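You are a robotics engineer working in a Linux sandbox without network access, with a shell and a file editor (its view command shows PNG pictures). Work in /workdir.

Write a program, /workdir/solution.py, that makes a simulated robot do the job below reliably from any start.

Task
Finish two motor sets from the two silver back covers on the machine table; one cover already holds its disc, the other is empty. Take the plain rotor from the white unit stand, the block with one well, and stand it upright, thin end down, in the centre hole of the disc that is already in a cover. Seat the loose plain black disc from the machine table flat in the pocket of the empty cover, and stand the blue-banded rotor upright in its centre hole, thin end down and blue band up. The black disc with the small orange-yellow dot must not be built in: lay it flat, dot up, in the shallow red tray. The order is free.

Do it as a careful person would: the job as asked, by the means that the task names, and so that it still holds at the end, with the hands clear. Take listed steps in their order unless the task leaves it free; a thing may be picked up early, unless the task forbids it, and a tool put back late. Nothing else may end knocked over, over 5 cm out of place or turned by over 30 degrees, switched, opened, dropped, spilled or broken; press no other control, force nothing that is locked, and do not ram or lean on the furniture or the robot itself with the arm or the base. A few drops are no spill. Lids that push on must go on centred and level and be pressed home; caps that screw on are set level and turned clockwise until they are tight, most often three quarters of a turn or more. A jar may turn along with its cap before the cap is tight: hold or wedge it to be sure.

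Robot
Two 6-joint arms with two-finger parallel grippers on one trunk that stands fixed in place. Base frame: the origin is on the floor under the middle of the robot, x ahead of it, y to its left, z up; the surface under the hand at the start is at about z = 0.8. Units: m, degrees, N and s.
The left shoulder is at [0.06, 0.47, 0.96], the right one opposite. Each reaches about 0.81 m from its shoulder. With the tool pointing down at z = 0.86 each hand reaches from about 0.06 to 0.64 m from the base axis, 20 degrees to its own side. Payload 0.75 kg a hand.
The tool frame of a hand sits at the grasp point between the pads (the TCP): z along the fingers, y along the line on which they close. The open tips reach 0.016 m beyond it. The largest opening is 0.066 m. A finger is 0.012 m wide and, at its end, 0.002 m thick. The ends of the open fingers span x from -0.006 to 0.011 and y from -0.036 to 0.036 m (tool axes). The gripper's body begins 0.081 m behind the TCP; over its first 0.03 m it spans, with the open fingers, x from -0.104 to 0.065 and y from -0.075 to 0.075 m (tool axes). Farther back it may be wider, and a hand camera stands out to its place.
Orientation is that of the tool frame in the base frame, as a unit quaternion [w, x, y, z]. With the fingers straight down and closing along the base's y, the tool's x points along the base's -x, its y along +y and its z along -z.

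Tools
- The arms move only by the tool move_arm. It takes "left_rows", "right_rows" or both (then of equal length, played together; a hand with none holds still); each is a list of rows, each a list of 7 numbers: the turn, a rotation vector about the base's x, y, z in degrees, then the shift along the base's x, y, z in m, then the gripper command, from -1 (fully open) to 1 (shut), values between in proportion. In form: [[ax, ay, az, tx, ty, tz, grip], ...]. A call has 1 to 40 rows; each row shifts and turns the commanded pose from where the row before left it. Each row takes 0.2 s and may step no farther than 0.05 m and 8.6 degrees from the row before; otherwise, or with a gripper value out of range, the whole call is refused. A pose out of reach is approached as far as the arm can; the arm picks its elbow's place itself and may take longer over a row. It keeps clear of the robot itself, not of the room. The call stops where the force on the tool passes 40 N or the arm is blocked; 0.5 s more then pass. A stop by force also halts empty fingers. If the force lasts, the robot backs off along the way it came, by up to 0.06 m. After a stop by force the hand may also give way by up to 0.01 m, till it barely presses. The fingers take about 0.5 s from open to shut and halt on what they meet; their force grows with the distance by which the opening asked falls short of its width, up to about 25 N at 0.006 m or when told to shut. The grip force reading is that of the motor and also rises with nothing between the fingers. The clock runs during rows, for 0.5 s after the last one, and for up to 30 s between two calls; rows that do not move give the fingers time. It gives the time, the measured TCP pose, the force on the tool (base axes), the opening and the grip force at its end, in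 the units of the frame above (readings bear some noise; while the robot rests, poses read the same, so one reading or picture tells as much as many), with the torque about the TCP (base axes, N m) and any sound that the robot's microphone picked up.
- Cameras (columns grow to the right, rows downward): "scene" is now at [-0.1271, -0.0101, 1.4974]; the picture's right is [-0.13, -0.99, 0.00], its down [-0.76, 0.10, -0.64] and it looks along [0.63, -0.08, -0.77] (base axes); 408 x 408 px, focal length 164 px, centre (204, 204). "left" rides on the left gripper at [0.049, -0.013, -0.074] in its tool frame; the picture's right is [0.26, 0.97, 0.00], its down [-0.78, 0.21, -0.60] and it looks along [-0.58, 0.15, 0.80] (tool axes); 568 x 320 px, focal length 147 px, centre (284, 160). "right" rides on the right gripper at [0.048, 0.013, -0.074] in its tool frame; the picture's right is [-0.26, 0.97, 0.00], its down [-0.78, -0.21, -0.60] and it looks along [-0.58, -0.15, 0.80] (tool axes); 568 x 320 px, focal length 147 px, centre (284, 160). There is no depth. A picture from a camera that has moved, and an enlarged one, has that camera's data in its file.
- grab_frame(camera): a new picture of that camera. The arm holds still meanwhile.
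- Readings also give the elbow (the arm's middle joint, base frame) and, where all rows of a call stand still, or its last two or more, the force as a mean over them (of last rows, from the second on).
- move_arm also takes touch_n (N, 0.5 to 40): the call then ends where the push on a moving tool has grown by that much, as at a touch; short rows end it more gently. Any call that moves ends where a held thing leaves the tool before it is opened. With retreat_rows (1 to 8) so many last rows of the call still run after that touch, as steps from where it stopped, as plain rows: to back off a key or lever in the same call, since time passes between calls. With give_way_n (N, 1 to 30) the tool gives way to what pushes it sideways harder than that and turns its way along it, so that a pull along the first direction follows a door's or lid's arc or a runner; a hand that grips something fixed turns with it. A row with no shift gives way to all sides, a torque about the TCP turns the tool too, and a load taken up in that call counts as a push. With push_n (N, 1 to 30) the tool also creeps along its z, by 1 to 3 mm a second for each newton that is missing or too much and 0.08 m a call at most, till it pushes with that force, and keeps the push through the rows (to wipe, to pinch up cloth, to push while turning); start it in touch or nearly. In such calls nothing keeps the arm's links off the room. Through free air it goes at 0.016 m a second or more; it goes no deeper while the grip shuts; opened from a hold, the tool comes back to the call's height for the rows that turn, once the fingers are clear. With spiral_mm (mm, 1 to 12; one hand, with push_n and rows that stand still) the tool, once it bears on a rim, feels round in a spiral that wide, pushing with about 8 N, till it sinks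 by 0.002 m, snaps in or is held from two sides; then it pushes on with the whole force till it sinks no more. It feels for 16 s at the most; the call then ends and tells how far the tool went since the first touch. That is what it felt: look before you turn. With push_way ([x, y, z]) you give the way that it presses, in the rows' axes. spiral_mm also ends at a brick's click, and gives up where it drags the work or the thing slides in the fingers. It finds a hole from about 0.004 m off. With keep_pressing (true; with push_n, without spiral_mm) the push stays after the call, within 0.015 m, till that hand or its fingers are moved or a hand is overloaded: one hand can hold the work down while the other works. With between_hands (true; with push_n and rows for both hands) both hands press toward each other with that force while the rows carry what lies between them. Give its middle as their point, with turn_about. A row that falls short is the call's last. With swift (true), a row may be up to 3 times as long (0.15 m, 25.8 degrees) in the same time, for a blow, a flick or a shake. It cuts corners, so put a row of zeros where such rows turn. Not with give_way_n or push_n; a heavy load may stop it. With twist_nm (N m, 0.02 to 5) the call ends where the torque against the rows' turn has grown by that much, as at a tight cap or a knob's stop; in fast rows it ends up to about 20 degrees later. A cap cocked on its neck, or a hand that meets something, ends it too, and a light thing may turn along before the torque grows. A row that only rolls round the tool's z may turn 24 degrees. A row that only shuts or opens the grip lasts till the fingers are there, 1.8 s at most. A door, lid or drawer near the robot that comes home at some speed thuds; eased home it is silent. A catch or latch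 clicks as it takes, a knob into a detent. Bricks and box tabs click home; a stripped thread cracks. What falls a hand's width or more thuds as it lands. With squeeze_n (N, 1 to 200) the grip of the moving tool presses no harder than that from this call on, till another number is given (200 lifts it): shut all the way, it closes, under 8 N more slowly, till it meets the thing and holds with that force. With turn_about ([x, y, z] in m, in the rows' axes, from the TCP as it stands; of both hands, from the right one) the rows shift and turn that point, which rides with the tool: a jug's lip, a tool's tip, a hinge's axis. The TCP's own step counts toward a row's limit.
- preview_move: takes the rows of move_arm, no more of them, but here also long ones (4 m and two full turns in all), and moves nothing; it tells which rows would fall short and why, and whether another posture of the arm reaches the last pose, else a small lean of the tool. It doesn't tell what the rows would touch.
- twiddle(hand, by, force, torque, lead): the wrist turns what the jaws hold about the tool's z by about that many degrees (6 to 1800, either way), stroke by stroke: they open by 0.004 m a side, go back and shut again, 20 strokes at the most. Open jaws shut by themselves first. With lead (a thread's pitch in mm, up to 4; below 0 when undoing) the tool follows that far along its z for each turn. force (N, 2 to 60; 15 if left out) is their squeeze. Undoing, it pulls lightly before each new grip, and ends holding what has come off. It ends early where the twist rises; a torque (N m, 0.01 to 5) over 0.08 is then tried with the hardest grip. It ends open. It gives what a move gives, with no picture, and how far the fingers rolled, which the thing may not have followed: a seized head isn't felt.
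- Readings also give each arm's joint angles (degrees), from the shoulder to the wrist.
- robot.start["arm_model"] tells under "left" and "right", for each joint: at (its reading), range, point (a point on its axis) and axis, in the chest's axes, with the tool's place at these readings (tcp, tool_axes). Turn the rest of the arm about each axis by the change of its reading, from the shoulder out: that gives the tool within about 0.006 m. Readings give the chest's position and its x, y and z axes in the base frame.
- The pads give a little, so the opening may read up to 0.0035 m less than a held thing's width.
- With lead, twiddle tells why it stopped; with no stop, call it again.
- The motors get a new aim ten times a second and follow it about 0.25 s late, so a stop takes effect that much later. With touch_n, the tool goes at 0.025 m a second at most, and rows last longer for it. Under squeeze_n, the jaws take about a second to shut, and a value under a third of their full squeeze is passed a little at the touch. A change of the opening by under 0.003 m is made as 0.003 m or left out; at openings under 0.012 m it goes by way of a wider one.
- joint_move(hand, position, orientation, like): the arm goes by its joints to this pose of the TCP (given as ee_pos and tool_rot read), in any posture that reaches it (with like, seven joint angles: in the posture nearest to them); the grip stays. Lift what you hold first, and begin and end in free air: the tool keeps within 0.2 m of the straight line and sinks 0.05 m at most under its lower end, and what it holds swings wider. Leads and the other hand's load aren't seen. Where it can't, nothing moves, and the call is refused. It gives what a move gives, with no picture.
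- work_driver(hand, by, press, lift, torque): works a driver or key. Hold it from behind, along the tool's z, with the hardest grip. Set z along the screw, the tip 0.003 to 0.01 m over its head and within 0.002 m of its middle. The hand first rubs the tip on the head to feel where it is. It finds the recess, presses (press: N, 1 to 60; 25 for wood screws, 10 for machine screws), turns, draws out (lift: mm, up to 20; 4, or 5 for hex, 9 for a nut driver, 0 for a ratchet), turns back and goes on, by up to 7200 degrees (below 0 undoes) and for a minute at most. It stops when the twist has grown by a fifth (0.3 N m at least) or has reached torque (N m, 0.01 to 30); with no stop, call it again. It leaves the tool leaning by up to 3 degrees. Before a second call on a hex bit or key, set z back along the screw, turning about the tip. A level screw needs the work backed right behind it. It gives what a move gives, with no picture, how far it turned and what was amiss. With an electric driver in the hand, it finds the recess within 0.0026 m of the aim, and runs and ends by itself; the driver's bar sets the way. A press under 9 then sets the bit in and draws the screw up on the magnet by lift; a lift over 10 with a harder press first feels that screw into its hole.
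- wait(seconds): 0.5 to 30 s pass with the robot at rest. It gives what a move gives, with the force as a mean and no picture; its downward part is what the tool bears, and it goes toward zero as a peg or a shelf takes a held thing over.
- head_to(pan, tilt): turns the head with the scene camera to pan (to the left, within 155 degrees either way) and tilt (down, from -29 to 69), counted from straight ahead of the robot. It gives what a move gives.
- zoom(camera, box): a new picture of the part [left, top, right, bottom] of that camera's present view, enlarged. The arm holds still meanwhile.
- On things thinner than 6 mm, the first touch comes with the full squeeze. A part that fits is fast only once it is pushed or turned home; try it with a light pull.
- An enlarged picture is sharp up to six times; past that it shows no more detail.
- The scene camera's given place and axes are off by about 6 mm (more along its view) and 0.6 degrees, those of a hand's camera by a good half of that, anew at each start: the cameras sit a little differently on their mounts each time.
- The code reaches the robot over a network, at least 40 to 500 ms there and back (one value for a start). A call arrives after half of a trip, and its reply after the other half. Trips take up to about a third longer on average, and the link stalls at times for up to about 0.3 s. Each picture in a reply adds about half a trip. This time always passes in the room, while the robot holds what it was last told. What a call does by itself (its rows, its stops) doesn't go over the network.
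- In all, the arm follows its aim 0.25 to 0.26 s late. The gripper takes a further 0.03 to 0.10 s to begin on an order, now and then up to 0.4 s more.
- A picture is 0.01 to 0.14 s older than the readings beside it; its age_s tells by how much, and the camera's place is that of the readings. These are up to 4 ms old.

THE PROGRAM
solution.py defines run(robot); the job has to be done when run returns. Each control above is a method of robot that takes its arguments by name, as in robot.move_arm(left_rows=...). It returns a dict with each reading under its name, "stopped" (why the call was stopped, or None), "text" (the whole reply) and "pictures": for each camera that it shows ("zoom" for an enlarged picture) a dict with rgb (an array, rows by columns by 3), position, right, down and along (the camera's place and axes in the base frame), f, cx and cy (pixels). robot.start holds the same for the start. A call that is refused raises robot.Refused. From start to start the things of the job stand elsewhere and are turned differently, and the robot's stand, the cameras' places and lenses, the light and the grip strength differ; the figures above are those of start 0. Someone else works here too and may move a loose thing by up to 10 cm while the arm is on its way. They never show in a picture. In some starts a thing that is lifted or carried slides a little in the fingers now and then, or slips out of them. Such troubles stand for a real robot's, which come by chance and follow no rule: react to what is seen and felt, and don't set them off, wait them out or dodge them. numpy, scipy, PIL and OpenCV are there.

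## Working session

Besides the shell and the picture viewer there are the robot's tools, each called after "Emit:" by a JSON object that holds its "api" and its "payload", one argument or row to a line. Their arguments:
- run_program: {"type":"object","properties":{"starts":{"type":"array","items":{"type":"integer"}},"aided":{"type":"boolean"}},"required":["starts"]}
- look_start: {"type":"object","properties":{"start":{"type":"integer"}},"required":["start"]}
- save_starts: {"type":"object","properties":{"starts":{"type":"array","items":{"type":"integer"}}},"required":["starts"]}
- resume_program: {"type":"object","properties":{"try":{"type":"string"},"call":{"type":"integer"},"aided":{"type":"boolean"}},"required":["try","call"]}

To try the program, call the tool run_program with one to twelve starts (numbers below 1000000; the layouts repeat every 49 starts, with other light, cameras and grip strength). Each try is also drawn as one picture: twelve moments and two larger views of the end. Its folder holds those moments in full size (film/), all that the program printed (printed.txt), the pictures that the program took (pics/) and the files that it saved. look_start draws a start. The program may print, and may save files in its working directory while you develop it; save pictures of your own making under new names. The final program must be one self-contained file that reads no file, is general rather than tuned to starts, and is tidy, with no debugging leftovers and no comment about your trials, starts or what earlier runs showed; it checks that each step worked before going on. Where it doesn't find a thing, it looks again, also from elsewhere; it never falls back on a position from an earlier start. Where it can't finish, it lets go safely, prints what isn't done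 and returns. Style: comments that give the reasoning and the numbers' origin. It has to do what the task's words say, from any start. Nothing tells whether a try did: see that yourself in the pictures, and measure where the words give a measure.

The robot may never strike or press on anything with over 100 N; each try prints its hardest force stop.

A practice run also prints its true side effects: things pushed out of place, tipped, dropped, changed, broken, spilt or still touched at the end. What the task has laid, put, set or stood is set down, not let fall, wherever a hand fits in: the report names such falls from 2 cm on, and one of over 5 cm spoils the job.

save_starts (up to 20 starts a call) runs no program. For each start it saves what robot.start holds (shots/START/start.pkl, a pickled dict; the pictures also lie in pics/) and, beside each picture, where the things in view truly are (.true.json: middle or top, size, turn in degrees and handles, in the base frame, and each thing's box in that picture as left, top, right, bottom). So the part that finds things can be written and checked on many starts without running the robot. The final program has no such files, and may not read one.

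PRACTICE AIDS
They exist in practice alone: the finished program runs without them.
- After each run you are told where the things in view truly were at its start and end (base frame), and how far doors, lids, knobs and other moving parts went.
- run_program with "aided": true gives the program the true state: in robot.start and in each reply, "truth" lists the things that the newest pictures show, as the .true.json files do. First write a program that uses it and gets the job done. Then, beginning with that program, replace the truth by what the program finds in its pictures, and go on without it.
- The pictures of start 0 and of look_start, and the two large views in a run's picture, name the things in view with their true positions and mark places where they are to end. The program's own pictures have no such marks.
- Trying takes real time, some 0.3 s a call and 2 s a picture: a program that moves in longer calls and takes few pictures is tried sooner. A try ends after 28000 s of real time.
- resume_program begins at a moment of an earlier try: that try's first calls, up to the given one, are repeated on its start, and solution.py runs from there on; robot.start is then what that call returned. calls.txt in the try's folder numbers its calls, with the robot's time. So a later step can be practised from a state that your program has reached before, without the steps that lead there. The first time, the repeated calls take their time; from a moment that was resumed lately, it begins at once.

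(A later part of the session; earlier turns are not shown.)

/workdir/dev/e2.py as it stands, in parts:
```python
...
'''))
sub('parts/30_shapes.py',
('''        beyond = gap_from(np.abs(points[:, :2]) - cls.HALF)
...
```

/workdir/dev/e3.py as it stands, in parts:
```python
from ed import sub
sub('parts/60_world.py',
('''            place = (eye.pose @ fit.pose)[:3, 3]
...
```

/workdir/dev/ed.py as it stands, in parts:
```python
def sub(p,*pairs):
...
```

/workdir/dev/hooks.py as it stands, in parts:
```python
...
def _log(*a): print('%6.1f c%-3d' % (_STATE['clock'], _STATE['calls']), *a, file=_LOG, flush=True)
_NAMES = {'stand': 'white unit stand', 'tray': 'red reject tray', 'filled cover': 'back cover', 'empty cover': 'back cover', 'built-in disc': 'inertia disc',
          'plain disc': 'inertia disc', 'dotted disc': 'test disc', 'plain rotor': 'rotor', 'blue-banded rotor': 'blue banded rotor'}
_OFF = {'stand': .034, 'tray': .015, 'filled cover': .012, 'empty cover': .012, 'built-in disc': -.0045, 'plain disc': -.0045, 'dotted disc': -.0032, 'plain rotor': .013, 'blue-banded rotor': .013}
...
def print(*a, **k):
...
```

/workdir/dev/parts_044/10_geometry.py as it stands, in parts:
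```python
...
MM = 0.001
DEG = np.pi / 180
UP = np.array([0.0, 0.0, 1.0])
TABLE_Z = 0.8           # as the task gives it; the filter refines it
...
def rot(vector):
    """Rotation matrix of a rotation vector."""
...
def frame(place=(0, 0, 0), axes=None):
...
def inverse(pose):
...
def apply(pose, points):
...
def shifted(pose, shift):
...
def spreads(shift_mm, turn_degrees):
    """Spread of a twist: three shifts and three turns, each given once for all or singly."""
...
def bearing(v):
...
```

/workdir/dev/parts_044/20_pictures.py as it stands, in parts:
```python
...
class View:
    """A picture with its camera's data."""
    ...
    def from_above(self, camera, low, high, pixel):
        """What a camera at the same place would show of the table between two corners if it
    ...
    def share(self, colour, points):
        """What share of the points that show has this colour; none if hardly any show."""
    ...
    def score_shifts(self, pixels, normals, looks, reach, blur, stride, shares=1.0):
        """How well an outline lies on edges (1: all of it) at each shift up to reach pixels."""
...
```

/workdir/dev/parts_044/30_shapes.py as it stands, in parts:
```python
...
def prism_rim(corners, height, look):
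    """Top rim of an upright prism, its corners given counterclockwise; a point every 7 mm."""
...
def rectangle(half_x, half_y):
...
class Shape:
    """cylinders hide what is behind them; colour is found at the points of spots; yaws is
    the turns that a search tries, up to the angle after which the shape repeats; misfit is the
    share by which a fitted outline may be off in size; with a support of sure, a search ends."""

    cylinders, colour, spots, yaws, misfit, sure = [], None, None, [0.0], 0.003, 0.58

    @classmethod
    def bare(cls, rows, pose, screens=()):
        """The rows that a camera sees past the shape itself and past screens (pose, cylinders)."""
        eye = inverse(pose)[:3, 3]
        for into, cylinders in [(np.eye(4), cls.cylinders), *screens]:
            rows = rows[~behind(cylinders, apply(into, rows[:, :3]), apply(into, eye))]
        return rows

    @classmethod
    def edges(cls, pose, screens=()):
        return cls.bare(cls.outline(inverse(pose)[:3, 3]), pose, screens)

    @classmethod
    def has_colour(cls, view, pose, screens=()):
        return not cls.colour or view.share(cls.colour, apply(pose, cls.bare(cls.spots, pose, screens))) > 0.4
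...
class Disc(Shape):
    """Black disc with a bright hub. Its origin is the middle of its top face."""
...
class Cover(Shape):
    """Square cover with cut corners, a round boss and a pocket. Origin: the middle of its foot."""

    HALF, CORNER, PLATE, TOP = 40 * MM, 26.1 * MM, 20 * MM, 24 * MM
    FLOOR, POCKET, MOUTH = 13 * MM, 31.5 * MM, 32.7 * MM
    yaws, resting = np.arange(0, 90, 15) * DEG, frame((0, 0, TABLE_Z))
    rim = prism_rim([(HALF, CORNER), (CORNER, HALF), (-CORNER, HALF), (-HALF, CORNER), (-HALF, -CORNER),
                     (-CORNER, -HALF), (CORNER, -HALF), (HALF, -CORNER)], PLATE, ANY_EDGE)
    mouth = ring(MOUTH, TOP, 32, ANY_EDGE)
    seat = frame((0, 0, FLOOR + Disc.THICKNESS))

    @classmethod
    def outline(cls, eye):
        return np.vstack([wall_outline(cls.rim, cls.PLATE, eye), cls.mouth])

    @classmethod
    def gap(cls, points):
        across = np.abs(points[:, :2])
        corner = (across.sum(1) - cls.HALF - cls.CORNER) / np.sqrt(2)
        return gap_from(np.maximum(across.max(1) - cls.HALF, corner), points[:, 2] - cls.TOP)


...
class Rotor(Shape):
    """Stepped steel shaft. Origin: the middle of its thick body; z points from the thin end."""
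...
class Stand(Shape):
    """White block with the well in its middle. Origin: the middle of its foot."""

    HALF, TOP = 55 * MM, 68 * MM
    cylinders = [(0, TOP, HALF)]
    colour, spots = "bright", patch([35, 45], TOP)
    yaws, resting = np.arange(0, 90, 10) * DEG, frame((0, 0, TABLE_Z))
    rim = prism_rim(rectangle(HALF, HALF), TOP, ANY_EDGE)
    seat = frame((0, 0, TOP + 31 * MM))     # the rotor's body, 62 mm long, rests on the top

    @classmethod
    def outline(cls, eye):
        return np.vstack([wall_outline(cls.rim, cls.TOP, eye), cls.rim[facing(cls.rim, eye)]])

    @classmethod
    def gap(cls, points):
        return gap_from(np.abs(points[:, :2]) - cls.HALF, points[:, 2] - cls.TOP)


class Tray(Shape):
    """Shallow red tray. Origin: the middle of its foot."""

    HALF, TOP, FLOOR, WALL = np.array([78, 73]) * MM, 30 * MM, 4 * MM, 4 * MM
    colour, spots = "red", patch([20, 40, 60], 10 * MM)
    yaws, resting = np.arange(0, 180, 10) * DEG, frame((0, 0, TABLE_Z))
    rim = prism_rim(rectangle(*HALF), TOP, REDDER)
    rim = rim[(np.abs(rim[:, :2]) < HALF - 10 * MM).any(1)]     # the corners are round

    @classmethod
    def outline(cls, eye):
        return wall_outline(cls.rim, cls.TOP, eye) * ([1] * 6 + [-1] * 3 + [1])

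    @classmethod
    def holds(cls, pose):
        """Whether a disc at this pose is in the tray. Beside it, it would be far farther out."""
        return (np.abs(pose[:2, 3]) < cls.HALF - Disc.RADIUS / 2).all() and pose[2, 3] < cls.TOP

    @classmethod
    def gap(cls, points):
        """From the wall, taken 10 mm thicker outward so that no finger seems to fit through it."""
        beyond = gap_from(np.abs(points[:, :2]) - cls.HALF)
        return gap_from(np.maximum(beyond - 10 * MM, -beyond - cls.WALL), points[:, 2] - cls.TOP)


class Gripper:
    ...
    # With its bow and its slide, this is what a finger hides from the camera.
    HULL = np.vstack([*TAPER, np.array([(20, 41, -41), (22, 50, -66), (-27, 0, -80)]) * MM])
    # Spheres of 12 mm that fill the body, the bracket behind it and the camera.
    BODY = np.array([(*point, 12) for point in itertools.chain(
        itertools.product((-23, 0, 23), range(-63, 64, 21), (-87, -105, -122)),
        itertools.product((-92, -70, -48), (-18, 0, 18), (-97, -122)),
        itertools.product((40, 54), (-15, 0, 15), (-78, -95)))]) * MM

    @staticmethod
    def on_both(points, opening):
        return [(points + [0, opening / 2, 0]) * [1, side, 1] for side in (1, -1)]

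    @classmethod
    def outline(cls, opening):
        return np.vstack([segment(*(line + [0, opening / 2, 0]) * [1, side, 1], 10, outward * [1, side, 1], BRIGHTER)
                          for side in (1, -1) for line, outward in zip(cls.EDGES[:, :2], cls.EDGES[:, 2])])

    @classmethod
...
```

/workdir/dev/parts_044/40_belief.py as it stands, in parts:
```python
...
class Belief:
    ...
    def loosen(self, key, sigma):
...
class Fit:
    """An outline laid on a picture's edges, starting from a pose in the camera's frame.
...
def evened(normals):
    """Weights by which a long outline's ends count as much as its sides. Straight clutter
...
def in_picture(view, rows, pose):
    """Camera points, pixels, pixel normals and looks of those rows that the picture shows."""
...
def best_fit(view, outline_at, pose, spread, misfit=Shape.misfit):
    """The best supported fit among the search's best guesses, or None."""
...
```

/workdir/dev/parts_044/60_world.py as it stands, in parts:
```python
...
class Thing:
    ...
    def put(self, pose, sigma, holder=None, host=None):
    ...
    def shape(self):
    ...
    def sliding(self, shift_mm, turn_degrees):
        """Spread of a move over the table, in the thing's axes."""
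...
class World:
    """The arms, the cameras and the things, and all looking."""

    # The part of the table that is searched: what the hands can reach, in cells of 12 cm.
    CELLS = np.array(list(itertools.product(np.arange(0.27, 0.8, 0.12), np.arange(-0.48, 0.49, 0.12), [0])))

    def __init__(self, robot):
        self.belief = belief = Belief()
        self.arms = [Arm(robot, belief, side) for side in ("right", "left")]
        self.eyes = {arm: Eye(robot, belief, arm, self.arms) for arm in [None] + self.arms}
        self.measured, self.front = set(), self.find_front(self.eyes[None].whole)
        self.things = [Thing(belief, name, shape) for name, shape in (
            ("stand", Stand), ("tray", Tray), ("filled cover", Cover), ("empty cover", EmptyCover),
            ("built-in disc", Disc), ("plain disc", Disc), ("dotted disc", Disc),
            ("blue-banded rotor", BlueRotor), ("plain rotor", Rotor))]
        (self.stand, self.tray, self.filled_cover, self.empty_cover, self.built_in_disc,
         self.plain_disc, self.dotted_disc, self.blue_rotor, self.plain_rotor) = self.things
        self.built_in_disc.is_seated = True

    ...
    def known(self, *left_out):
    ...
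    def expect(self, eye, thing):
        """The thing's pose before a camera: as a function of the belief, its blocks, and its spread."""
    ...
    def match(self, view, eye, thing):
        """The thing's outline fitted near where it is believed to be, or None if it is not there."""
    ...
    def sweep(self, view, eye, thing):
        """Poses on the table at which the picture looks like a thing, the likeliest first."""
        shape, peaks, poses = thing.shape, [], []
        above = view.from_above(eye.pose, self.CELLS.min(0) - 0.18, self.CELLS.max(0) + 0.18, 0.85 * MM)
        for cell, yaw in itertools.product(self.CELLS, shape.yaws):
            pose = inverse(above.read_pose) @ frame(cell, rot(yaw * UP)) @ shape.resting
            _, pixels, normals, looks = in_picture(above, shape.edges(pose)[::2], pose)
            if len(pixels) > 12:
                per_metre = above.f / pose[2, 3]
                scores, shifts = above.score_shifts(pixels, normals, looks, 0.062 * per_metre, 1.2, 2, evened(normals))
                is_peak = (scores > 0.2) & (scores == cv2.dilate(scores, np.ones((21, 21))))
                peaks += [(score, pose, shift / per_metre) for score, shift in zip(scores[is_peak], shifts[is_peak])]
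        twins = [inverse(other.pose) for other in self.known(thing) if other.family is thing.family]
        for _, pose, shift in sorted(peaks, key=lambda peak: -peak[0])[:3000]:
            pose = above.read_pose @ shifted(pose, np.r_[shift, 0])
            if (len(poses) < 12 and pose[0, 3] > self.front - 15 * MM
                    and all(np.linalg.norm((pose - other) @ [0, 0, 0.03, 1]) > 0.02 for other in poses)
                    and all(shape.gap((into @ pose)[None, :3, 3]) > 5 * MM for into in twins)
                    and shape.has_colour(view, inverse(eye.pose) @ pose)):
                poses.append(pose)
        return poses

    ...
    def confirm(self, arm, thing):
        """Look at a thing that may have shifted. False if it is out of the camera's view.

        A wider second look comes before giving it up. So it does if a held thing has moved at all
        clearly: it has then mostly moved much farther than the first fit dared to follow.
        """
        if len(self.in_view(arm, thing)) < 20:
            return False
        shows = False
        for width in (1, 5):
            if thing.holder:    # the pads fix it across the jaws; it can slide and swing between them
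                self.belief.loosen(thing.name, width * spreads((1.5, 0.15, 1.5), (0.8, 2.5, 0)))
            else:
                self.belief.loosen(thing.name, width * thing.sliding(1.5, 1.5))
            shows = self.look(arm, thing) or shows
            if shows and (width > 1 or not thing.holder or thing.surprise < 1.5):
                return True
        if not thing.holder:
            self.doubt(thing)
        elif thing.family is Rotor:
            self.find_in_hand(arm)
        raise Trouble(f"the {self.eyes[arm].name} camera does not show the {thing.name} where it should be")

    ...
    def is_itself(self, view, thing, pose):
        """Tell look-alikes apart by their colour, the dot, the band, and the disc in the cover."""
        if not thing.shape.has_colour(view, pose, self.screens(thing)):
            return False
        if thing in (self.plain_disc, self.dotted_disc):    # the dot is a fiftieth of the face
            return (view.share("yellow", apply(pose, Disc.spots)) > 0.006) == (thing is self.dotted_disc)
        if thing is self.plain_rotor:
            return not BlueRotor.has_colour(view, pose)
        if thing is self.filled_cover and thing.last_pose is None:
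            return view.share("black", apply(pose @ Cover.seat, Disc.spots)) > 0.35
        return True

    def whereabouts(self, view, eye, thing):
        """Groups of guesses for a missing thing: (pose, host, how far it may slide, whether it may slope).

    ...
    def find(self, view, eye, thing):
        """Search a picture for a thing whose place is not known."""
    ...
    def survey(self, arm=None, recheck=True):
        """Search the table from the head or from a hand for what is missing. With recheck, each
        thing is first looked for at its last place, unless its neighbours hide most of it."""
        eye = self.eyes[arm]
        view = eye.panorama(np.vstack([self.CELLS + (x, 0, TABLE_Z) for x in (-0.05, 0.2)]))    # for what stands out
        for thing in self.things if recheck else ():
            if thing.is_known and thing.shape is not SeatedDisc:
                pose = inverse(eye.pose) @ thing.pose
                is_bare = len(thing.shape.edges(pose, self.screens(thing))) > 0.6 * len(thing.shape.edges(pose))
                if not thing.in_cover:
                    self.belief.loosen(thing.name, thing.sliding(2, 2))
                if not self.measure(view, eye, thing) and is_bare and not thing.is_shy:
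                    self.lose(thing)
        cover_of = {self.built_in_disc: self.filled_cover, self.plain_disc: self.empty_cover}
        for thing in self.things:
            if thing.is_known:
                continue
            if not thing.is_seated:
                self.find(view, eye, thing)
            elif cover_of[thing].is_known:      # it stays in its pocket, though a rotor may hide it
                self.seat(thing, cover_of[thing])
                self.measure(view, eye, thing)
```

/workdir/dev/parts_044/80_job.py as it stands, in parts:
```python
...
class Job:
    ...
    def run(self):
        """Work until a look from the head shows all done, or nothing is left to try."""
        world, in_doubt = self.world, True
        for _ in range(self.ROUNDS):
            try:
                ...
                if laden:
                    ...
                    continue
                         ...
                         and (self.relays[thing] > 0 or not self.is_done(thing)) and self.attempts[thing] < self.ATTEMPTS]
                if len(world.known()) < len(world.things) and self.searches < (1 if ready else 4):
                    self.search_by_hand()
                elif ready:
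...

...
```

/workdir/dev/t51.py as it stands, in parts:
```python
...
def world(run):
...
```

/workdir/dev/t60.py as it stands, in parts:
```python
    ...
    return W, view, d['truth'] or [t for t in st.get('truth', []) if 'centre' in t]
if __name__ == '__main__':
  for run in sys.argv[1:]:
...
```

```bash
cd /workdir/dev; python3 - <<'E'
from ed import sub
sub('parts/30_shapes.py',
('''    """cylinders hide what is behind them; colour is found at the points of spots; yaws is
    the turns that a search tries, up to the angle after which the shape repeats; misfit is the
    share by which a fitted outline may be off in size; with a support of sure, a search ends."""

    cylinders, colour, spots, yaws, misfit, sure = [], None, None, [0.0], 0.003, 0.58
''','''    """cylinders hide what is behind them; colour is found at the points of spots; misfit is the
    share by which a fitted outline may be off in size.

    A search tries the turns in yaws, up to the angle after which the shape repeats, and ends at
    a support of sure. It slides one outline over a whole cell of the table; the taller the shape,
    the smaller the cell has to be for top and foot to stay within 1 mm of their places.
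    """

    cylinders, colour, spots, misfit = [], None, None, 0.003
    yaws, sure, cell = [0.0], 0.58, 0.12
'''),
('''    yaws, resting = np.arange(0, 90, 15) * DEG, frame((0, 0, TABLE_Z))''','''    yaws, cell, resting = np.arange(0, 90, 10) * DEG, 0.06, frame((0, 0, TABLE_Z))'''),
('''    yaws, resting = np.arange(0, 90, 10) * DEG, frame((0, 0, TABLE_Z))
    rim = prism_rim(rectangle(HALF, HALF)''','''    yaws, cell, resting = np.arange(0, 90, 6) * DEG, 0.04, frame((0, 0, TABLE_Z))
    rim = prism_rim(rectangle(HALF, HALF)'''),
('''    yaws, resting = np.arange(0, 180, 10) * DEG, frame((0, 0, TABLE_Z))''','''    yaws, cell, resting = np.arange(0, 180, 10) * DEG, 0.06, frame((0, 0, TABLE_Z))'''))
sub('parts/60_world.py',
('''    # The part of the table that is searched: what the hands can reach, in cells of 12 cm.
    CELLS = np.array(list(itertools.product(np.arange(0.27, 0.8, 0.12), np.arange(-0.48, 0.49, 0.12), [0])))
''','''    LOW, HIGH = np.array([(0.21, -0.54), (0.81, 0.54)])     # the part of the table that the hands reach
'''),
('''    @staticmethod
    def find_front(view):''','''    @classmethod
    def cells(cls, size):
        """The middles of the squares that cover the searched part of the table, on the floor."""
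        return np.array(list(itertools.product(*map(np.arange, cls.LOW + size / 2, cls.HIGH, (size, size)), [0])))

    @staticmethod
    def find_front(view):'''),
('''        above = view.from_above(eye.pose, self.CELLS.min(0) - 0.18, self.CELLS.max(0) + 0.18, 0.85 * MM)
        for cell, yaw in itertools.product(self.CELLS, shape.yaws):
            pose = inverse(above.read_pose) @ frame(cell, rot(yaw * UP)) @ shape.resting
            _, pixels, normals, looks = in_picture(above, shape.edges(pose)[::2], pose)
            if len(pixels) > 12:
                per_metre = above.f / pose[2, 3]
                scores, shifts = above.score_shifts(pixels, normals, looks, 0.062 * per_metre, 1.2, 2, evened(normals))
''','''        above = view.from_above(eye.pose, self.LOW - 0.12, self.HIGH + 0.12, 0.85 * MM)
        for cell, yaw in itertools.product(self.cells(shape.cell), shape.yaws):
            pose = inverse(above.read_pose) @ frame(cell, rot(yaw * UP)) @ shape.resting
            points, pixels, normals, looks = in_picture(above, shape.edges(pose)[::2], pose)
            if len(pixels) > 12:
                per_metre = above.f / points[:, 2].mean()
                reach = (shape.cell / 2 + 2 * MM) * per_metre
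                scores, shifts = above.score_shifts(pixels, normals, looks, reach, 1.2, 2, evened(normals))
'''),
('''np.vstack([self.CELLS + (x, 0, TABLE_Z) for x in (-0.05, 0.2)]))    # for what stands out''',
 '''np.vstack([self.cells(0.12) + (x, 0, TABLE_Z) for x in (-0.05, 0.2)]))    # for what stands out'''))
E
cat > t61.py <<'E'
# margins of the first survey on saved panoramas:  t61.py part nparts tag gain [starts]
from lib import *
def load(s, gain=1.0):
    st, p = pickle.load(open(f'/workdir/dev/pan/{s}.pkl', 'rb'))
    W = World(type('R', (), dict(start=st, Refused=Exception))); view = View(dict(p, rgb=np.clip(p['rgb'].astype(np.float32) * gain, 0, 255)))
    W.eyes[None].panorama = lambda p: view
    return W, view
STARTS = sorted(int(f.split('/')[-1][:-4]) for f in glob.glob('/workdir/dev/pan/*.pkl'))
if __name__ == '__main__':
  k, n = int(sys.argv[1]), int(sys.argv[2]); tag = sys.argv[3]; gain = float(sys.argv[4])
  out = {}
  for s in ([int(a) for a in sys.argv[5:]] or STARTS)[k::n]:
    W, view = load(s, gain)
    rec = {}; match = World.match; times = []
    def m(self, v, e, th):
        f = match(self, v, e, th)
        if f: rec.setdefault(th.name, []).append(((e.pose @ f.pose)[:3, 3], f.even_support, f.surprise, self.is_itself(v, th, f.pose)))
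        return f
    def fd(self, v, e, th):
        t = time.process_time(); World.find(self, v, e, th); times.append(time.process_time() - t)
    W.match = m.__get__(W); W.find = fd.__get__(W); W.survey()
    row = []
    for th in W.things:
        if th is W.built_in_disc: continue
        if not th.is_known: row.append('%s MISSING' % th.name); continue
        c = [x for x in rec.get(th.name, []) if x[3] and not any(o.family is th.family and o is not th and np.linalg.norm(o.place - x[0]) < .035 for o in W.known()[:W.known().index(th)])]
        near = max([x[1] for x in c if np.linalg.norm(x[0] - th.place) < .004], default=0); far = max([x[1] for x in c if np.linalg.norm(x[0] - th.place) >= .02], default=0)
        row.append('%s %.0f' % (th.name[0] + th.name.split()[-1][0], near * 100) + ('/%.0f' % (far * 100) if far else ''))
    out[s] = {th.name: th.pose for th in W.known()}
    rel = lambda th, p: np.linalg.norm((th.place - W.blue_rotor.place)[:2] - np.subtract(p, (.442, -.253))) / MM if th.is_known and W.blue_rotor.is_known else -1
    off = rel(W.stand, (.477, .065)), rel(W.plain_rotor, (.477, .065)), rel(W.filled_cover, (.415, .23))
    print(s, ' '.join(row), 'OFF %.0f %.0f %.0f' % off if max(off) > 12 else '', 't', ' '.join('%.0f' % t for t in times) if len(sys.argv) > 5 else '%.0f' % sum(times), flush=True)
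  pickle.dump(out, open(f'/tmp/first_{tag}_{k}.pkl', 'wb'))
E
cat > p61.sh <<'E'
export OMP_NUM_THREADS=1; (python3 t61.py 0 2 "$@" > /tmp/$1_0.txt 2>&1 &  python3 t61.py 1 2 "$@" > /tmp/$1_1.txt 2>&1; wait); sort -n /tmp/$1_0.txt /tmp/$1_1.txt
E
bash p61.sh b 1 80 98 65 84 88 72
```

```text
65 ss 77/74 tt 0 fc 91 ec 85 pd 100 dd 100 br 71 pr 85  t 7 4 3 3 1 1 7 0
72 ss 0/70 tt 0 fc 0 ec 74 pd 100 dd 100 br 68 pr 80  t 6 3 2 3 1 1 7 0
80 ss 0/60 tt 0/74 fc 0 ec 87 pd 100 dd 100 br 69 pr 86  t 7 4 3 4 2 2 7 0
84 ss 0/66 tt 0 fc 90 ec 85 pd 100 dd 100 br 71 pr 88  t 7 4 3 4 1 1 7 0
88 ss 0 tt 0 fc 0 ec 89 pd 100 dd 100 br 64 pr 80  t 7 3 3 4 1 1 7 0
98 ss 0/74 tt 0 fc 0 ec 82 pd 100 dd 100 br 69 pr 84  t 7 3 3 3 1 1 7 0
```

```bash
cd /workdir/dev; sed -i 's/th.place) < .004\]/th.place) < .015]/' t61.py; cat > t63.py <<'E'
from t61 import *
s=int(sys.argv[1]); W, view = load(s, float(sys.argv[3]) if len(sys.argv) > 3 else 1); eye = W.eyes[None]; th = getattr(W, sys.argv[2])
for pose in W.sweep(view, eye, th):
    th.put(pose, spreads(0.3, 0.2)); W.belief.loosen(th.name, th.sliding(8, 6))
    fit = best_fit(view, lambda p: th.shape.edges(p), *[f() if callable(f) else f for f in W.expect(eye, th)[::2]])
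    P = fit and eye.pose @ fit.pose
    print('  ', pose[:2,3] * 1e3, '%.0f' % (bearing(pose[:3,0]) / DEG), fit and 'sup %.2f even %.2f sur %.1f at %s yaw %.1f' % (fit.support, fit.even_support, fit.surprise, P[:3,3] * 1e3, bearing(P[:3,0]) / DEG))
E
for a in "80 stand" "98 stand" "80 tray"; do echo $a; python3 t63.py $a; done
```

```text
80 stand
   [471.57  60.41] 0 sup 0.77 even 0.77 sur 2.3 at [486.03  61.43 787.04] yaw -0.6
   [561.14 198.41] 0 sup 0.36 even 0.37 sur 0.7 at [557.84 197.27 802.55] yaw -0.8
   [425.29  60.41] 0 sup 0.49 even 0.49 sur 1.7 at [433.35  61.85 788.89] yaw -0.5
   [434.71 -49.42] 0 sup 0.44 even 0.48 sur 0.6 at [433.72 -48.73 801.68] yaw -0.8
   [411.98 -49.42] 0 sup 0.45 even 0.49 sur 2.2 at [416.37 -48.89 820.26] yaw -0.7
   [529.31 196.82] 0 sup 0.38 even 0.38 sur 2.1 at [557.62 197.46 802.8 ] yaw -1.0
   [ 612.49 -428.86] 0 sup 0.59 even 0.60 sur 4.3 at [ 643.14 -444.95  770.56] yaw -0.7
   [785.25  -1.58] 0 sup 0.38 even 0.39 sur 0.3 at [785.34  -0.09 800.11] yaw -0.8
   [674.71 -54.13] 0 sup 0.42 even 0.44 sur 1.6 at [687.61 -56.03 789.91] yaw -0.7
   [585.22 203.18] 0 sup 0.36 even 0.37 sur 2.5 at [558.53 197.16 801.83] yaw -0.8
   [ 577.27 -419.1 ] 0 sup 0.52 even 0.52 sur 1.7 at [ 570.3  -415.95  808.52] yaw -0.6
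   [ 671.59 -164.78] 0 sup 0.44 even 0.44 sur 0.7 at [ 671.08 -165.08  800.61] yaw -1.2
98 stand
   [ 607.51 -424.08] 0 sup 0.61 even 0.61 sur 3.9 at [ 633.56 -439.44  773.1 ] yaw -0.3
   [543.63 200.  ] 0 sup 0.51 even 0.51 sur 2.3 at [531.46 198.43 810.95] yaw -0.1
   [460.45  64.08] 0 sup 0.74 even 0.74 sur 3.0 at [479.99  62.58 777.92] yaw -0.2
   [578.86 207.96] 0 sup 0.49 even 0.49 sur 4.1 at [531.78 198.42 810.29] yaw -0.2
   [665.29 -41.57] 0 sup 0.41 even 0.42 sur 0.6 at [666.45 -50.39 799.77] yaw -0.3
   [775.76   4.75] 0 sup 0.38 even 0.39 sur 0.3 at [775.96   3.59 800.17] yaw -0.2
   [634.71 -40.  ] 0 sup 0.36 even 0.37 sur 0.7 at [638.48 -41.91 795.17] yaw -0.3
   [514.77 198.41] 0 sup 0.48 even 0.48 sur 2.6 at [531.36 198.1  811.33] yaw -0.1
   [423.72 -47.85] 0 sup 0.44 even 0.47 sur 2.3 at [440.06 -47.15 782.14] yaw -0.3
   [ 313.18 -268.86] 0 sup 0.40 even 0.39 sur 0.7 at [ 312.   -270.68  806.26] yaw -0.2
   [ 570.9  -425.68] 0 sup 0.47 even 0.47 sur 2.0 at [ 561.01 -411.05  810.56] yaw -0.0
   [ 422.04 -276.82] 0 sup 0.28 even 0.28 sur 2.9 at [ 438.09 -288.39  778.48] yaw -3.3
80 tray
   [ 665.   -245.02] 60 sup 1.00 even 1.00 sur 3.9 at [ 674.17 -248.23  792.58] yaw 63.1
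   [ 686.7  -256.68] 60 sup 1.00 even 1.00 sur 3.1 at [ 674.09 -248.19  792.62] yaw 63.1
   [ 629.97 -226.65] 60 sup 0.73 even 0.74 sur 3.5 at [ 669.53 -246.26  794.39] yaw 62.7
   [ 705.01 -266.67] 60 sup 1.00 even 1.00 sur 3.4 at [ 674.02 -248.17  792.68] yaw 63.1
   [ 679.98 -224.99] 0 sup 0.17 even 0.17 sur 1.4 at [ 680.7  -226.95  798.54] yaw -8.5
   [ 751.6  -190.04] 90 sup 0.24 even 0.26 sur 0.1 at [ 751.64 -189.5   799.91] yaw 89.5
   [ 725.   -185.02] 0 sup 0.22 even 0.22 sur 1.8 at [ 704.93 -184.97  783.8 ] yaw -2.7
   [ 739.76 -278.23] 70 sup 1.00 even 1.00 sur 5.6 at [ 673.94 -248.14  792.75] yaw 63.1
   [ 661.67 -296.64] 0 None
   [ 708.34 -226.65] 0 sup 0.17 even 0.17 sur 2.1 at [ 688.91 -228.62  791.3 ] yaw -8.7
   [ 684.95 -190.04] 90 sup 0.19 even 0.20 sur 0.5 at [ 685.39 -187.15  801.72] yaw 87.4
```

```bash
cd /workdir/dev; cat > t64.py <<'E'
# rank of the true place in the sweep for several settings:  t64.py part nparts thing gain
from t61 import *
import json
def truth(s):
    T = []
    for f in glob.glob(f'../shots/{s % 49}/**/*.true.json', recursive=True):
        t = json.load(open(f)); T += t if isinstance(t, list) else t['things']
    by = lambda n: [np.array((t.get('centre') or t['top'])[:2]) for t in T if t['name'] == n]
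    blue = by('blue banded rotor'); off = blue[0] - (.455, -.253) if blue else by('white unit stand')[0] - (.477, .065)
    covers = sorted(by('back cover'), key=lambda c: -c[1])
    return dict(stand=off + (.477, .065), tray=(by('red reject tray') or [None])[0], filled_cover=off + (.415, .23), empty_cover=covers[-1] if covers and covers[-1][1] < .1 else None, blue_rotor=off + (.442, -.253))
def sweep(self, view, eye, shape, grain, size, yaws, blur=1.2):
    peaks, poses = [], []
    above = view.from_above(eye.pose, self.LOW - 0.12, self.HIGH + 0.12, grain)
    for cell, yaw in itertools.product(self.cells(size), yaws):
        pose = inverse(above.read_pose) @ frame(cell, rot(yaw * UP)) @ shape.resting
        points, pixels, normals, looks = in_picture(above, shape.edges(pose)[::2], pose)
        if len(pixels) > 12:
            per_metre = above.f / points[:, 2].mean()
            scores, shifts = above.score_shifts(pixels, normals, looks, (size / 2 + 2 * MM) * per_metre, blur, 2, evened(normals))
            is_peak = (scores > 0.2) & (scores == cv2.dilate(scores, np.ones((21, 21))))
            peaks += [(score, pose, shift / per_metre) for score, shift in zip(scores[is_peak], shifts[is_peak])]
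    out = []
    for score, pose, shift in sorted(peaks, key=lambda peak: -peak[0])[:3000]:
        pose = above.read_pose @ shifted(pose, np.r_[shift, 0])
        if (len(poses) < 30 and pose[0, 3] > self.front - 15 * MM and all(np.linalg.norm((pose - other) @ [0, 0, 0.03, 1]) > 0.02 for other in poses)
                and shape.has_colour(view, inverse(eye.pose) @ pose)):
            poses.append(pose); out.append((score, pose))
    return out
SETS = dict(stand=[(.85, 40, 6, 1.2), (1.7, 60, 10, 1.2), (1.7, 40, 10, 1.2), (.85, 60, 10, 2.4), (2.5, 60, 10, 1.2)],
            filled_cover=[(.85, 120, 15, 1.2), (.85, 60, 10, 1.2), (1.2, 60, 15, 1.2), (1.2, 120, 15, 1.2), (1.7, 120, 15, 1.2)],
            tray=[(.85, 120, 10, 1.2), (1.7, 120, 10, 1.2), (2.5, 120, 10, 1.2)])
SETS['empty_cover'] = SETS['filled_cover']
if __name__ == '__main__':
    k, n, name, gain = int(sys.argv[1]), int(sys.argv[2]), sys.argv[3], float(sys.argv[4]); res = []
    for s in STARTS[::int(sys.argv[5])][k::n]:
        W, view = load(s, gain); th = getattr(W, name); P = truth(s)[name]; row = []
        if P is None: continue
        for g, c, y, b in SETS[name]:
            t = time.process_time(); L = sweep(W, view, W.eyes[None], th.shape, g * MM, c * MM, np.arange(0, 180 if name == 'tray' else 90, y) * DEG, b)
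            d = [np.linalg.norm(p[:2, 3] - P) for _, p in L]; r = next((i for i, x in enumerate(d) if x < .028), 30)
            row.append((r, L[r][0] if r < 30 else 0, max([l[0] for l, x in zip(L, d) if x > .06], default=0), time.process_time() - t))
        res.append((s, row))
    pickle.dump(res, open(f'/tmp/sw_{k}.pkl', 'wb'))
E
cat > p64.sh <<'E'
export OMP_NUM_THREADS=1; (python3 t64.py 0 2 "$@" &  python3 t64.py 1 2 "$@"; wait); python3 - $1 <<'P'
from t64 import *
R = sum((pickle.load(open(f'/tmp/sw_{k}.pkl', 'rb')) for k in (0, 1)), []); A = np.array([r for _, r in R]); S = np.array([s for s, _ in R])
for i, st in enumerate(SETS[sys.argv[1]]):
    a = A[:, i]; m = a[:, 1] - a[:, 2]
    print(st, 'worst ranks', [(int(S[j]), int(a[j, 0])) for j in np.argsort(-a[:, 0])[:5]], 'margin min/10%%/med %.2f %.2f %.2f' % (m.min(), *np.percentile(m, [10, 50])), 't %.1f' % a[:, 3].mean())
P
E
time bash p64.sh stand 1 1
```

```text
(0.85, 40, 6, 1.2) worst ranks [(98, 2), (1, 0), (5, 0), (3, 0), (9, 0)] margin min/10%/med -0.04 0.12 0.25 t 4.8
(1.7, 60, 10, 1.2) worst ranks [(98, 2), (19, 1), (28, 1), (68, 1), (9, 0)] margin min/10%/med -0.10 0.06 0.17 t 1.2
(1.7, 40, 10, 1.2) worst ranks [(98, 2), (28, 1), (68, 1), (64, 1), (9, 0)] margin min/10%/med -0.13 0.07 0.19 t 2.6
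(0.85, 60, 10, 2.4) worst ranks [(69, 7), (98, 2), (28, 1), (68, 1), (9, 0)] margin min/10%/med -0.16 0.06 0.18 t 1.6
(2.5, 60, 10, 1.2) worst ranks [(98, 2), (16, 1), (73, 1), (19, 1), (28, 1)] margin min/10%/med -0.24 0.00 0.13 t 1.1
real	7m45.969s
user	15m0.034s
sys	0m9.984s
```

```bash
cd /workdir/dev; time bash p64.sh filled_cover 1.15 2;  bash p64.sh tray 1 4
```

```text
(0.85, 120, 15, 1.2) worst ranks [(69, 28), (98, 1), (9, 0), (1, 0), (19, 0)] margin min/10%/med -0.47 0.05 0.10 t 0.5
(0.85, 60, 10, 1.2) worst ranks [(69, 30), (98, 1), (9, 0), (1, 0), (19, 0)] margin min/10%/med -0.73 0.03 0.10 t 1.2
(1.2, 60, 15, 1.2) worst ranks [(69, 30), (98, 1), (9, 0), (1, 0), (19, 0)] margin min/10%/med -0.77 0.02 0.09 t 0.8
(1.2, 120, 15, 1.2) worst ranks [(69, 30), (13, 1), (98, 1), (5, 0), (19, 0)] margin min/10%/med -0.77 0.01 0.09 t 0.3
(1.7, 120, 15, 1.2) worst ranks [(69, 30), (57, 1), (61, 1), (98, 1), (75, 1)] margin min/10%/med -0.74 -0.01 0.07 t 0.2
(0.85, 120, 10, 1.2) worst ranks [(9, 3), (69, 1), (19, 0), (1, 0), (27, 0)] margin min/10%/med -0.04 0.24 0.33 t 0.9
(1.7, 120, 10, 1.2) worst ranks [(9, 5), (69, 1), (19, 0), (1, 0), (27, 0)] margin min/10%/med -0.14 0.33 0.49 t 0.6
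(2.5, 120, 10, 1.2) worst ranks [(9, 4), (69, 1), (19, 0), (1, 0), (27, 0)] margin min/10%/med -0.05 0.35 0.52 t 0.5
real	1m2.207s
user	1m58.985s
sys	0m3.269s
```

```bash
cd /workdir/dev; python3 - <<'E'
from t64 import *
ims=[]
for s in (69,9):
    W,view=load(s); ims.append(cv2.resize(np.clip(view.rgb,0,255).astype(np.uint8),None,fx=.7,fy=.7,interpolation=cv2.INTER_AREA)[:,:,::-1]); print(s, view.rgb.shape, truth(s))
w=max(i.shape[1] for i in ims)
cv2.imwrite('/tmp/p.png',np.vstack([np.pad(i,((0,0),(0,w-i.shape[1]),(0,0))) for i in ims]))
E
ls -d ../runs/*start69 ../runs/*start9
```

```text
69 (816, 1224, 3) {'stand': array([0.48, 0.07]), 'tray': array([ 0.7 , -0.23]), 'filled_cover': array([0.41, 0.23]), 'empty_cover': array([ 0.48, -0.09]), 'blue_rotor': array([ 0.44, -0.25])}
9 (816, 1632, 3) {'stand': array([0.48, 0.07]), 'tray': array([ 0.73, -0.23]), 'filled_cover': array([0.41, 0.23]), 'empty_cover': array([ 0.44, -0.1 ]), 'blue_rotor': array([ 0.44, -0.25])}
../runs/010_start9
../runs/024_start9
../runs/033_start69
```

View /tmp/p.png

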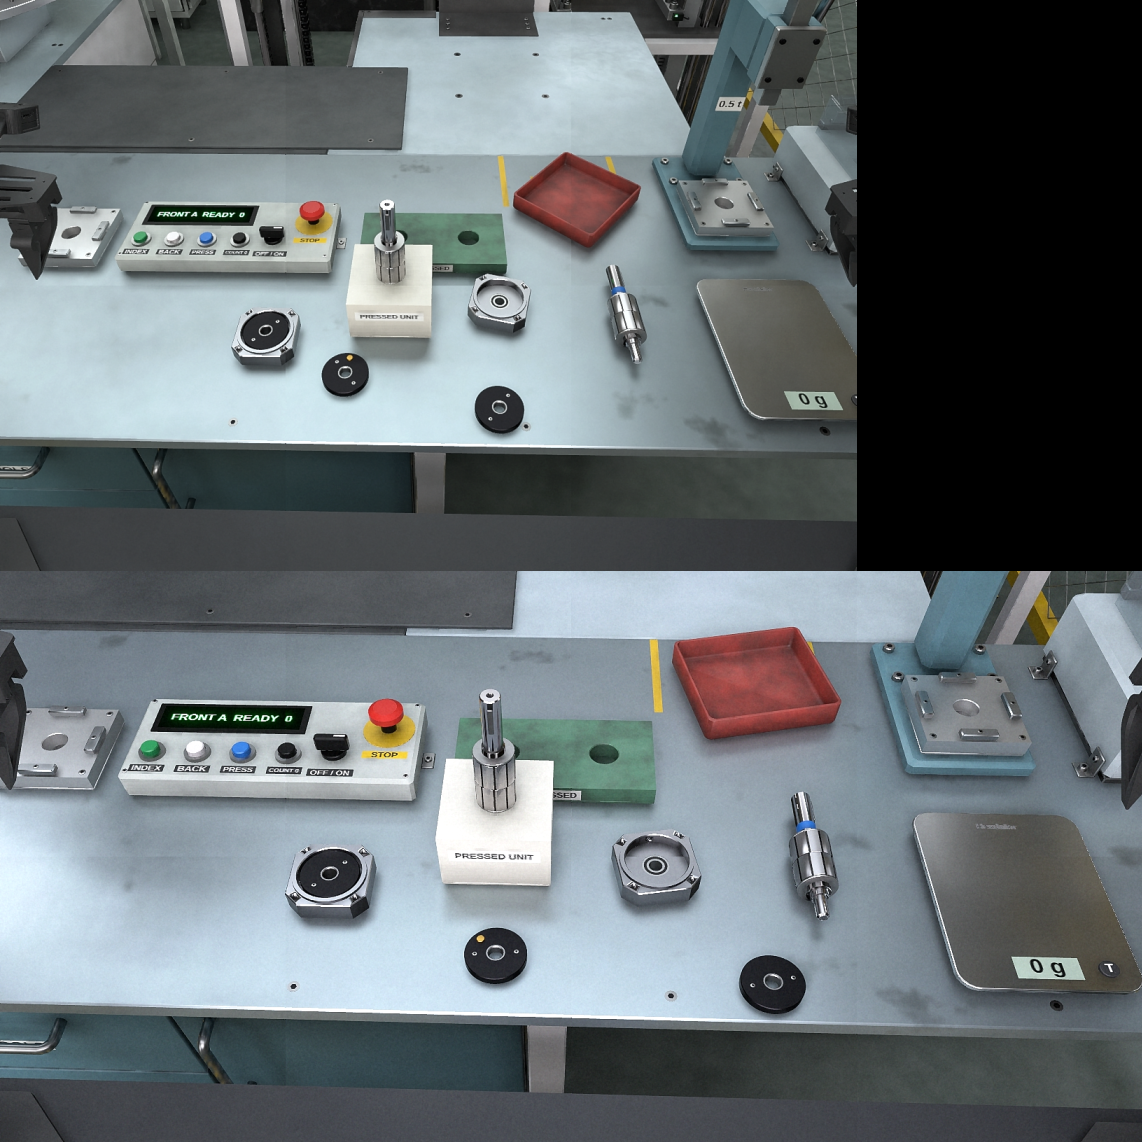

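```bash
cd /workdir/dev; for a in "69 filled_cover" "69 stand" "9 tray" "98 filled_cover"; do echo $a; python3 t63.py $a | head -5; done; grep -h "find " ../runs/033_start69/log.txt | head -8 | cut -c1-120
```

```text
69 filled_cover
   [388.24 214.98] 80 sup 0.79 even 0.80 sur 3.0 at [404.48 221.26 780.98] yaw 88.7
   [446.86 -94.97] 80 sup 0.71 even 0.71 sur 1.3 at [442.12 -92.94 807.4 ] yaw 76.6
   [278.4  -76.71] 0 sup 0.38 even 0.37 sur 0.5 at [280.11 -80.55 798.12] yaw -0.4
   [600.   183.22] 70 sup 0.25 even 0.23 sur 1.6 at [594.71 181.73 802.99] yaw 61.2
   [540.   430.07] 50 sup 0.21 even 0.21 sur 1.5 at [552.31 413.68 798.74] yaw 52.4
69 stand
   [451.98  54.13] 0 sup 0.90 even 0.90 sur 1.5 at [461.69  54.18 787.64] yaw -0.3
   [404.13  54.13] 0 sup 0.62 even 0.63 sur 3.1 at [444.01  54.22 813.94] yaw -0.2
   [532.49 192.04] 0 sup 0.35 even 0.36 sur 0.5 at [535.82 191.71 797.61] yaw -0.4
   [ 599.55 -436.82] 0 sup 0.62 even 0.63 sur 3.1 at [ 616.04 -447.69  781.85] yaw -0.1
   [479.42  54.13] 0 sup 0.90 even 0.90 sur 1.8 at [461.63  54.2  787.43] yaw -0.2
9 tray
   [ 761.72 -216.65] 100 sup 1.00 even 1.00 sur 4.1 at [ 727.16 -207.77  824.98] yaw 103.6
   [ 758.39 -169.95] 90 sup 1.00 even 1.00 sur 4.7 at [ 727.45 -207.85  824.78] yaw 103.5
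   [ 753.28 -193.36] 10 sup 0.74 even 0.74 sur 3.3 at [ 771.33 -227.17  793.45] yaw 13.3
   [ 768.37 -241.74] 100 sup 0.83 even 0.82 sur 4.0 at [ 744.48 -214.18  812.46] yaw 104.7
   [ 713.35 -226.62] 100 sup 1.00 even 1.00 sur 3.7 at [ 727.15 -207.73  825.07] yaw 103.6
98 filled_cover
   [ 446.78 -135.05] 10 sup 0.60 even 0.60 sur 1.2 at [ 439.78 -134.74  807.63] yaw 6.1
   [396.74 219.97] 10 sup 0.64 even 0.64 sur 1.7 at [390.04 217.05 806.63] yaw 1.7
   [563.26 436.71] 0 sup 0.38 even 0.36 sur 0.4 at [561.   440.72 801.59] yaw 0.6
   [561.6  318.37] 0 sup 0.39 even 0.36 sur 2.4 at [546.53 310.76 817.75] yaw -0.7
   [554.93 531.56] 80 sup 0.28 even 0.26 sur 1.2 at [558.67 531.37 796.93] yaw 86.5
  11.9 c11  find stand Stand at [463.1  55.1 834. ] tilt 0.0
  11.9 c11  find tray Tray at [ 689.2 -241.4  815. ] tilt 0.1
  11.9 c11  find filled cover Cover err [-10.   -9.4  -0. ] tilt 0.1/0 true [0.415, 0.23, 0.812]
  11.9 c11  find empty cover EmptyCover err [  50.4 -324.8   -0. ] tilt 0.0/0 true [0.415, 0.23, 0.812]
  11.9 c11  find built-in disc SeatedDisc err [-11.   -9.6   0.5] tilt 0.0/0 true [0.415, 0.23, 0.817]
  11.9 c11  find plain disc Disc err [-10.5  -8.7   0.5] tilt 0.0/0 true [0.315, -0.074, 0.804]
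  11.9 c11  find dotted disc Disc err [-9.4 -9.4 -0.2] tilt 0.0/0 true [0.361, 0.119, 0.806]
  11.9 c11  find blue-banded rotor BlueRotor err [-11.2 -10.2   0. ] tilt 90.0/90 true [0.455, -0.252, 0.82]
```

```bash
cd /workdir/dev; python3 - <<'E'
from ed import sub
sub('parts/60_world.py',
('''        """Tell look-alikes apart by their colour, the dot, the band, and the disc in the cover."""''',
 '''        """Tell look-alikes apart by their colour, the dot and the band. When they are first seen,
        the filled cover is known by its disc, and the stand by its rotor: the machines' bases
        are bright blocks too."""'''),
('''            return view.share("black", apply(pose @ Cover.seat, Disc.spots)) > 0.35
''','''            return view.share("black", apply(pose @ Cover.seat, Disc.spots)) > 0.35
        if thing is self.stand and thing.last_pose is None and not self.plain_rotor.is_known:
            fit = best_fit(view, Rotor.edges, pose @ Stand.seat, np.diag(spreads(5, 1) ** 2), Rotor.misfit)
            return fit is not None and fit.support > Fit.FIRM
'''),
('''        if thing.family is Rotor:
            yield [(cover.pose''','''        if thing is self.plain_rotor and not stands and self.stand.last_pose is None:
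            return      # in a stand that was overlooked, it would pass for one that lies farther off
        if thing.family is Rotor:
            yield [(cover.pose'''))
sub('parts/80_job.py',
('''                if len(world.known()) < len(world.things) and self.searches < (1 if ready else 4):
''','''                patience = 1 if ready and world.stand.is_known else 4       # the stand is tall enough to be hit
                if len(world.known()) < len(world.things) and self.searches < patience:
'''))
E
cat > t65.py <<'E'
# the rotor test on every stand candidate
from t61 import *
from t64 import truth
for s in STARTS[::2][int(sys.argv[1])::2]:
    W, view = load(s, float(sys.argv[2])); eye = W.eyes[None]; th = W.stand; P = truth(s)['stand']; good, bad = [], []
    for pose in W.sweep(view, eye, th):
        th.put(pose, spreads(0.3, 0.2)); W.belief.loosen(th.name, th.sliding(8, 6))
        fit = W.match(view, eye, th)
        if fit:
            r = best_fit(view, Rotor.edges, fit.pose @ Stand.seat, np.diag(spreads(5, 1) ** 2), Rotor.misfit)
            (good if np.linalg.norm((eye.pose @ fit.pose)[:2, 3] - P) < .04 else bad).append((round(fit.support * 100), round(r.support * 100) if r else 0))
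    print(s, max(good, default=None), max(bad, key=lambda b: b[1], default=None), end=' | ', flush=True)
E
export OMP_NUM_THREADS=1; (python3 t65.py 0 1.15 > /tmp/c0 & python3 t65.py 1 1.15 > /tmp/c1; wait); cat /tmp/c0 /tmp/c1
```

```text
1 (61, 72) (54, 20) | 5 (94, 79) (59, 19) | 9 (77, 75) None | 13 (84, 73) (56, 14) | 19 (91, 79) (51, 15) | 23 (90, 72) (72, 16) | 27 (72, 76) (61, 16) | 31 (76, 76) (58, 16) | 35 (81, 73) (62, 21) | 39 (77, 77) (57, 18) | 53 (78, 72) (59, 16) | 57 (77, 71) (58, 0) | 61 (59, 78) (60, 15) | 65 (78, 76) (73, 16) | 69 (91, 76) (62, 16) | 73 (93, 76) (67, 19) | 77 (74, 72) (66, 15) | 81 (77, 76) (51, 12) | 85 (72, 76) None | 98 (74, 76) (69, 16) | 3 (72, 75) None | 7 (77, 73) (57, 21) | 11 (77, 75) (59, 21) | 16 (65, 76) (60, 23) | 21 (71, 77) (52, 0) | 25 (89, 76) None | 29 (72, 79) (52, 13) | 33 (76, 76) (61, 13) | 37 (74, 77) (59, 0) | 51 (72, 72) (54, 21) | 55 (77, 72) (54, 22) | 59 (77, 78) (51, 14) | 63 (65, 76) (62, 13) | 67 (57, 77) (62, 17) | 71 (75, 70) (60, 20) | 75 (81, 76) None | 79 (79, 77) (52, 14) | 83 (74, 76) (60, 11) | 87 (79, 77) (53, 14) | 105 (83, 73) (57, 20) | 
```

```bash
cd /workdir/dev; bash p61.sh d 1 > /tmp/d.txt; echo done
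```

```text
Still running in the background as job /tmp/bash_jobs.1000/ecb94b93c194 (pid 16185).
```

```bash
cd /workdir/dev; cat > q61.py <<'E'
import sys,re,collections
L=open(sys.argv[1]).read().splitlines(); d=collections.defaultdict(list)
for l in L:
    if 'OFF' in l or 'MISSING' in l or not l[0].isdigit(): print(l); continue
    for k,a,b in re.findall(r'([a-z]{2}) (\d+)(?:/(\d+))?',l): d[k].append((int(a),int(b or 0),int(l.split()[0])))
print(len(L))
for k,v in d.items(): print(k,'lowest',sorted(v)[:6],'rivals',sorted([x for x in v if x[1]],key=lambda x:x[0]-x[1])[:3])
E
python3 q61.py /tmp/d.txt
```

```text
75
ss lowest [(0, 0, 74), (0, 0, 80), (0, 77, 9), (66, 0, 88), (69, 0, 24), (71, 0, 27)] rivals [(0, 77, 9), (90, 63, 69)]
tt lowest [(0, 75, 37), (74, 75, 23), (75, 0, 17), (75, 0, 38), (75, 71, 67), (75, 75, 21)] rivals [(0, 75, 37), (74, 75, 23), (75, 76, 66)]
fc lowest [(68, 0, 82), (72, 0, 53), (72, 0, 78), (73, 0, 16), (74, 0, 62), (75, 0, 12)] rivals []
ec lowest [(80, 0, 13), (81, 0, 16), (81, 0, 37), (81, 0, 58), (82, 0, 24), (82, 0, 52)] rivals []
pd lowest [(99, 0, 11), (100, 0, 1), (100, 0, 2), (100, 0, 3), (100, 0, 4), (100, 0, 5)] rivals []
dd lowest [(99, 0, 1), (99, 0, 23), (99, 0, 60), (100, 0, 2), (100, 0, 3), (100, 0, 4)] rivals []
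br lowest [(59, 0, 10), (60, 0, 2), (61, 0, 74), (62, 0, 70), (62, 0, 77), (63, 0, 3)] rivals []
pr lowest [(76, 0, 68), (76, 0, 86), (78, 0, 57), (79, 0, 1), (79, 0, 13), (79, 0, 26)] rivals []
```

```bash
cd /workdir/dev; wc -l /tmp/d_0.txt /tmp/d_1.txt; tail -3 /tmp/d_0.txt /tmp/d_1.txt; python3 - <<'E'
import json,glob,collections
d=collections.defaultdict(collections.Counter)
for s in range(40):
    seen=set()
    for f in glob.glob(f'../shots/{s}/**/*.true.json', recursive=True):
        t=json.load(open(f)); t=t if isinstance(t,list) else t['things']
        for x in t:
            k=(x['name'],tuple(x.get('size',())))
            if k not in seen: seen.add(k); d[k[0]][k[1]]+=1
for k,v in d.items():
    if any(w in k for w in ('tray','stand','cover','disc','rotor')): print(k,dict(v))
E
```

```text
  35 /tmp/d_0.txt
  40 /tmp/d_1.txt
  75 total
rotor {(0.04, 0.04, 0.16): 40}
inertia disc bore {(0.014, 0.014): 40}
inertia disc {(0.059, 0.059, 0.009): 40}
back cover pocket {(0.063, 0.063): 40}
blue banded rotor {(0.04, 0.04, 0.16): 40}
test disc {(0.059, 0.059, 0.012): 40}
red reject tray {(0.152, 0.142): 40, (0.16, 0.15, 0.03): 20}
white unit stand {(0.11, 0.11, 0.068): 36}
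back cover {(0.08, 0.08, 0.024): 40}tail: option used in invalid context -- 3
```

```bash
cd /workdir/dev; tail -n 3 /tmp/d_0.txt; dmesg 2>/dev/null | tail -n 2; cat /tmp/bash_jobs.1000/ecb94b93c194/stderr; free -m; grep -c . /tmp/d.txt; awk '{print $1}' /tmp/d.txt | tr '\n' ' '
```

```text
77 ss 78 tt 100 fc 88 ec 91 pd 100 dd 100 br 62 pr 85  t 36
79 ss 82 tt 100 fc 88 ec 93 pd 100 dd 100 br 75 pr 86  t 38
81 ss 79 tt 96 fc 88 ec 90 pd 100 dd 100 br 79 pr 82  t 36
               total        used        free      shared  buff/cache   available
Mem:            3984         324        3659          13         226        3660
Swap:              0           0           0
75
1 2 3 4 5 6 7 8 9 10 11 12 13 14 16 17 19 20 21 22 23 24 25 26 27 28 29 30 31 32 33 34 35 36 37 38 39 50 51 52 53 54 55 56 57 58 59 60 61 62 63 64 65 66 67 68 69 70 71 72 73 74 75 76 77 78 79 80 81 82 84 86 88 99 114 
```

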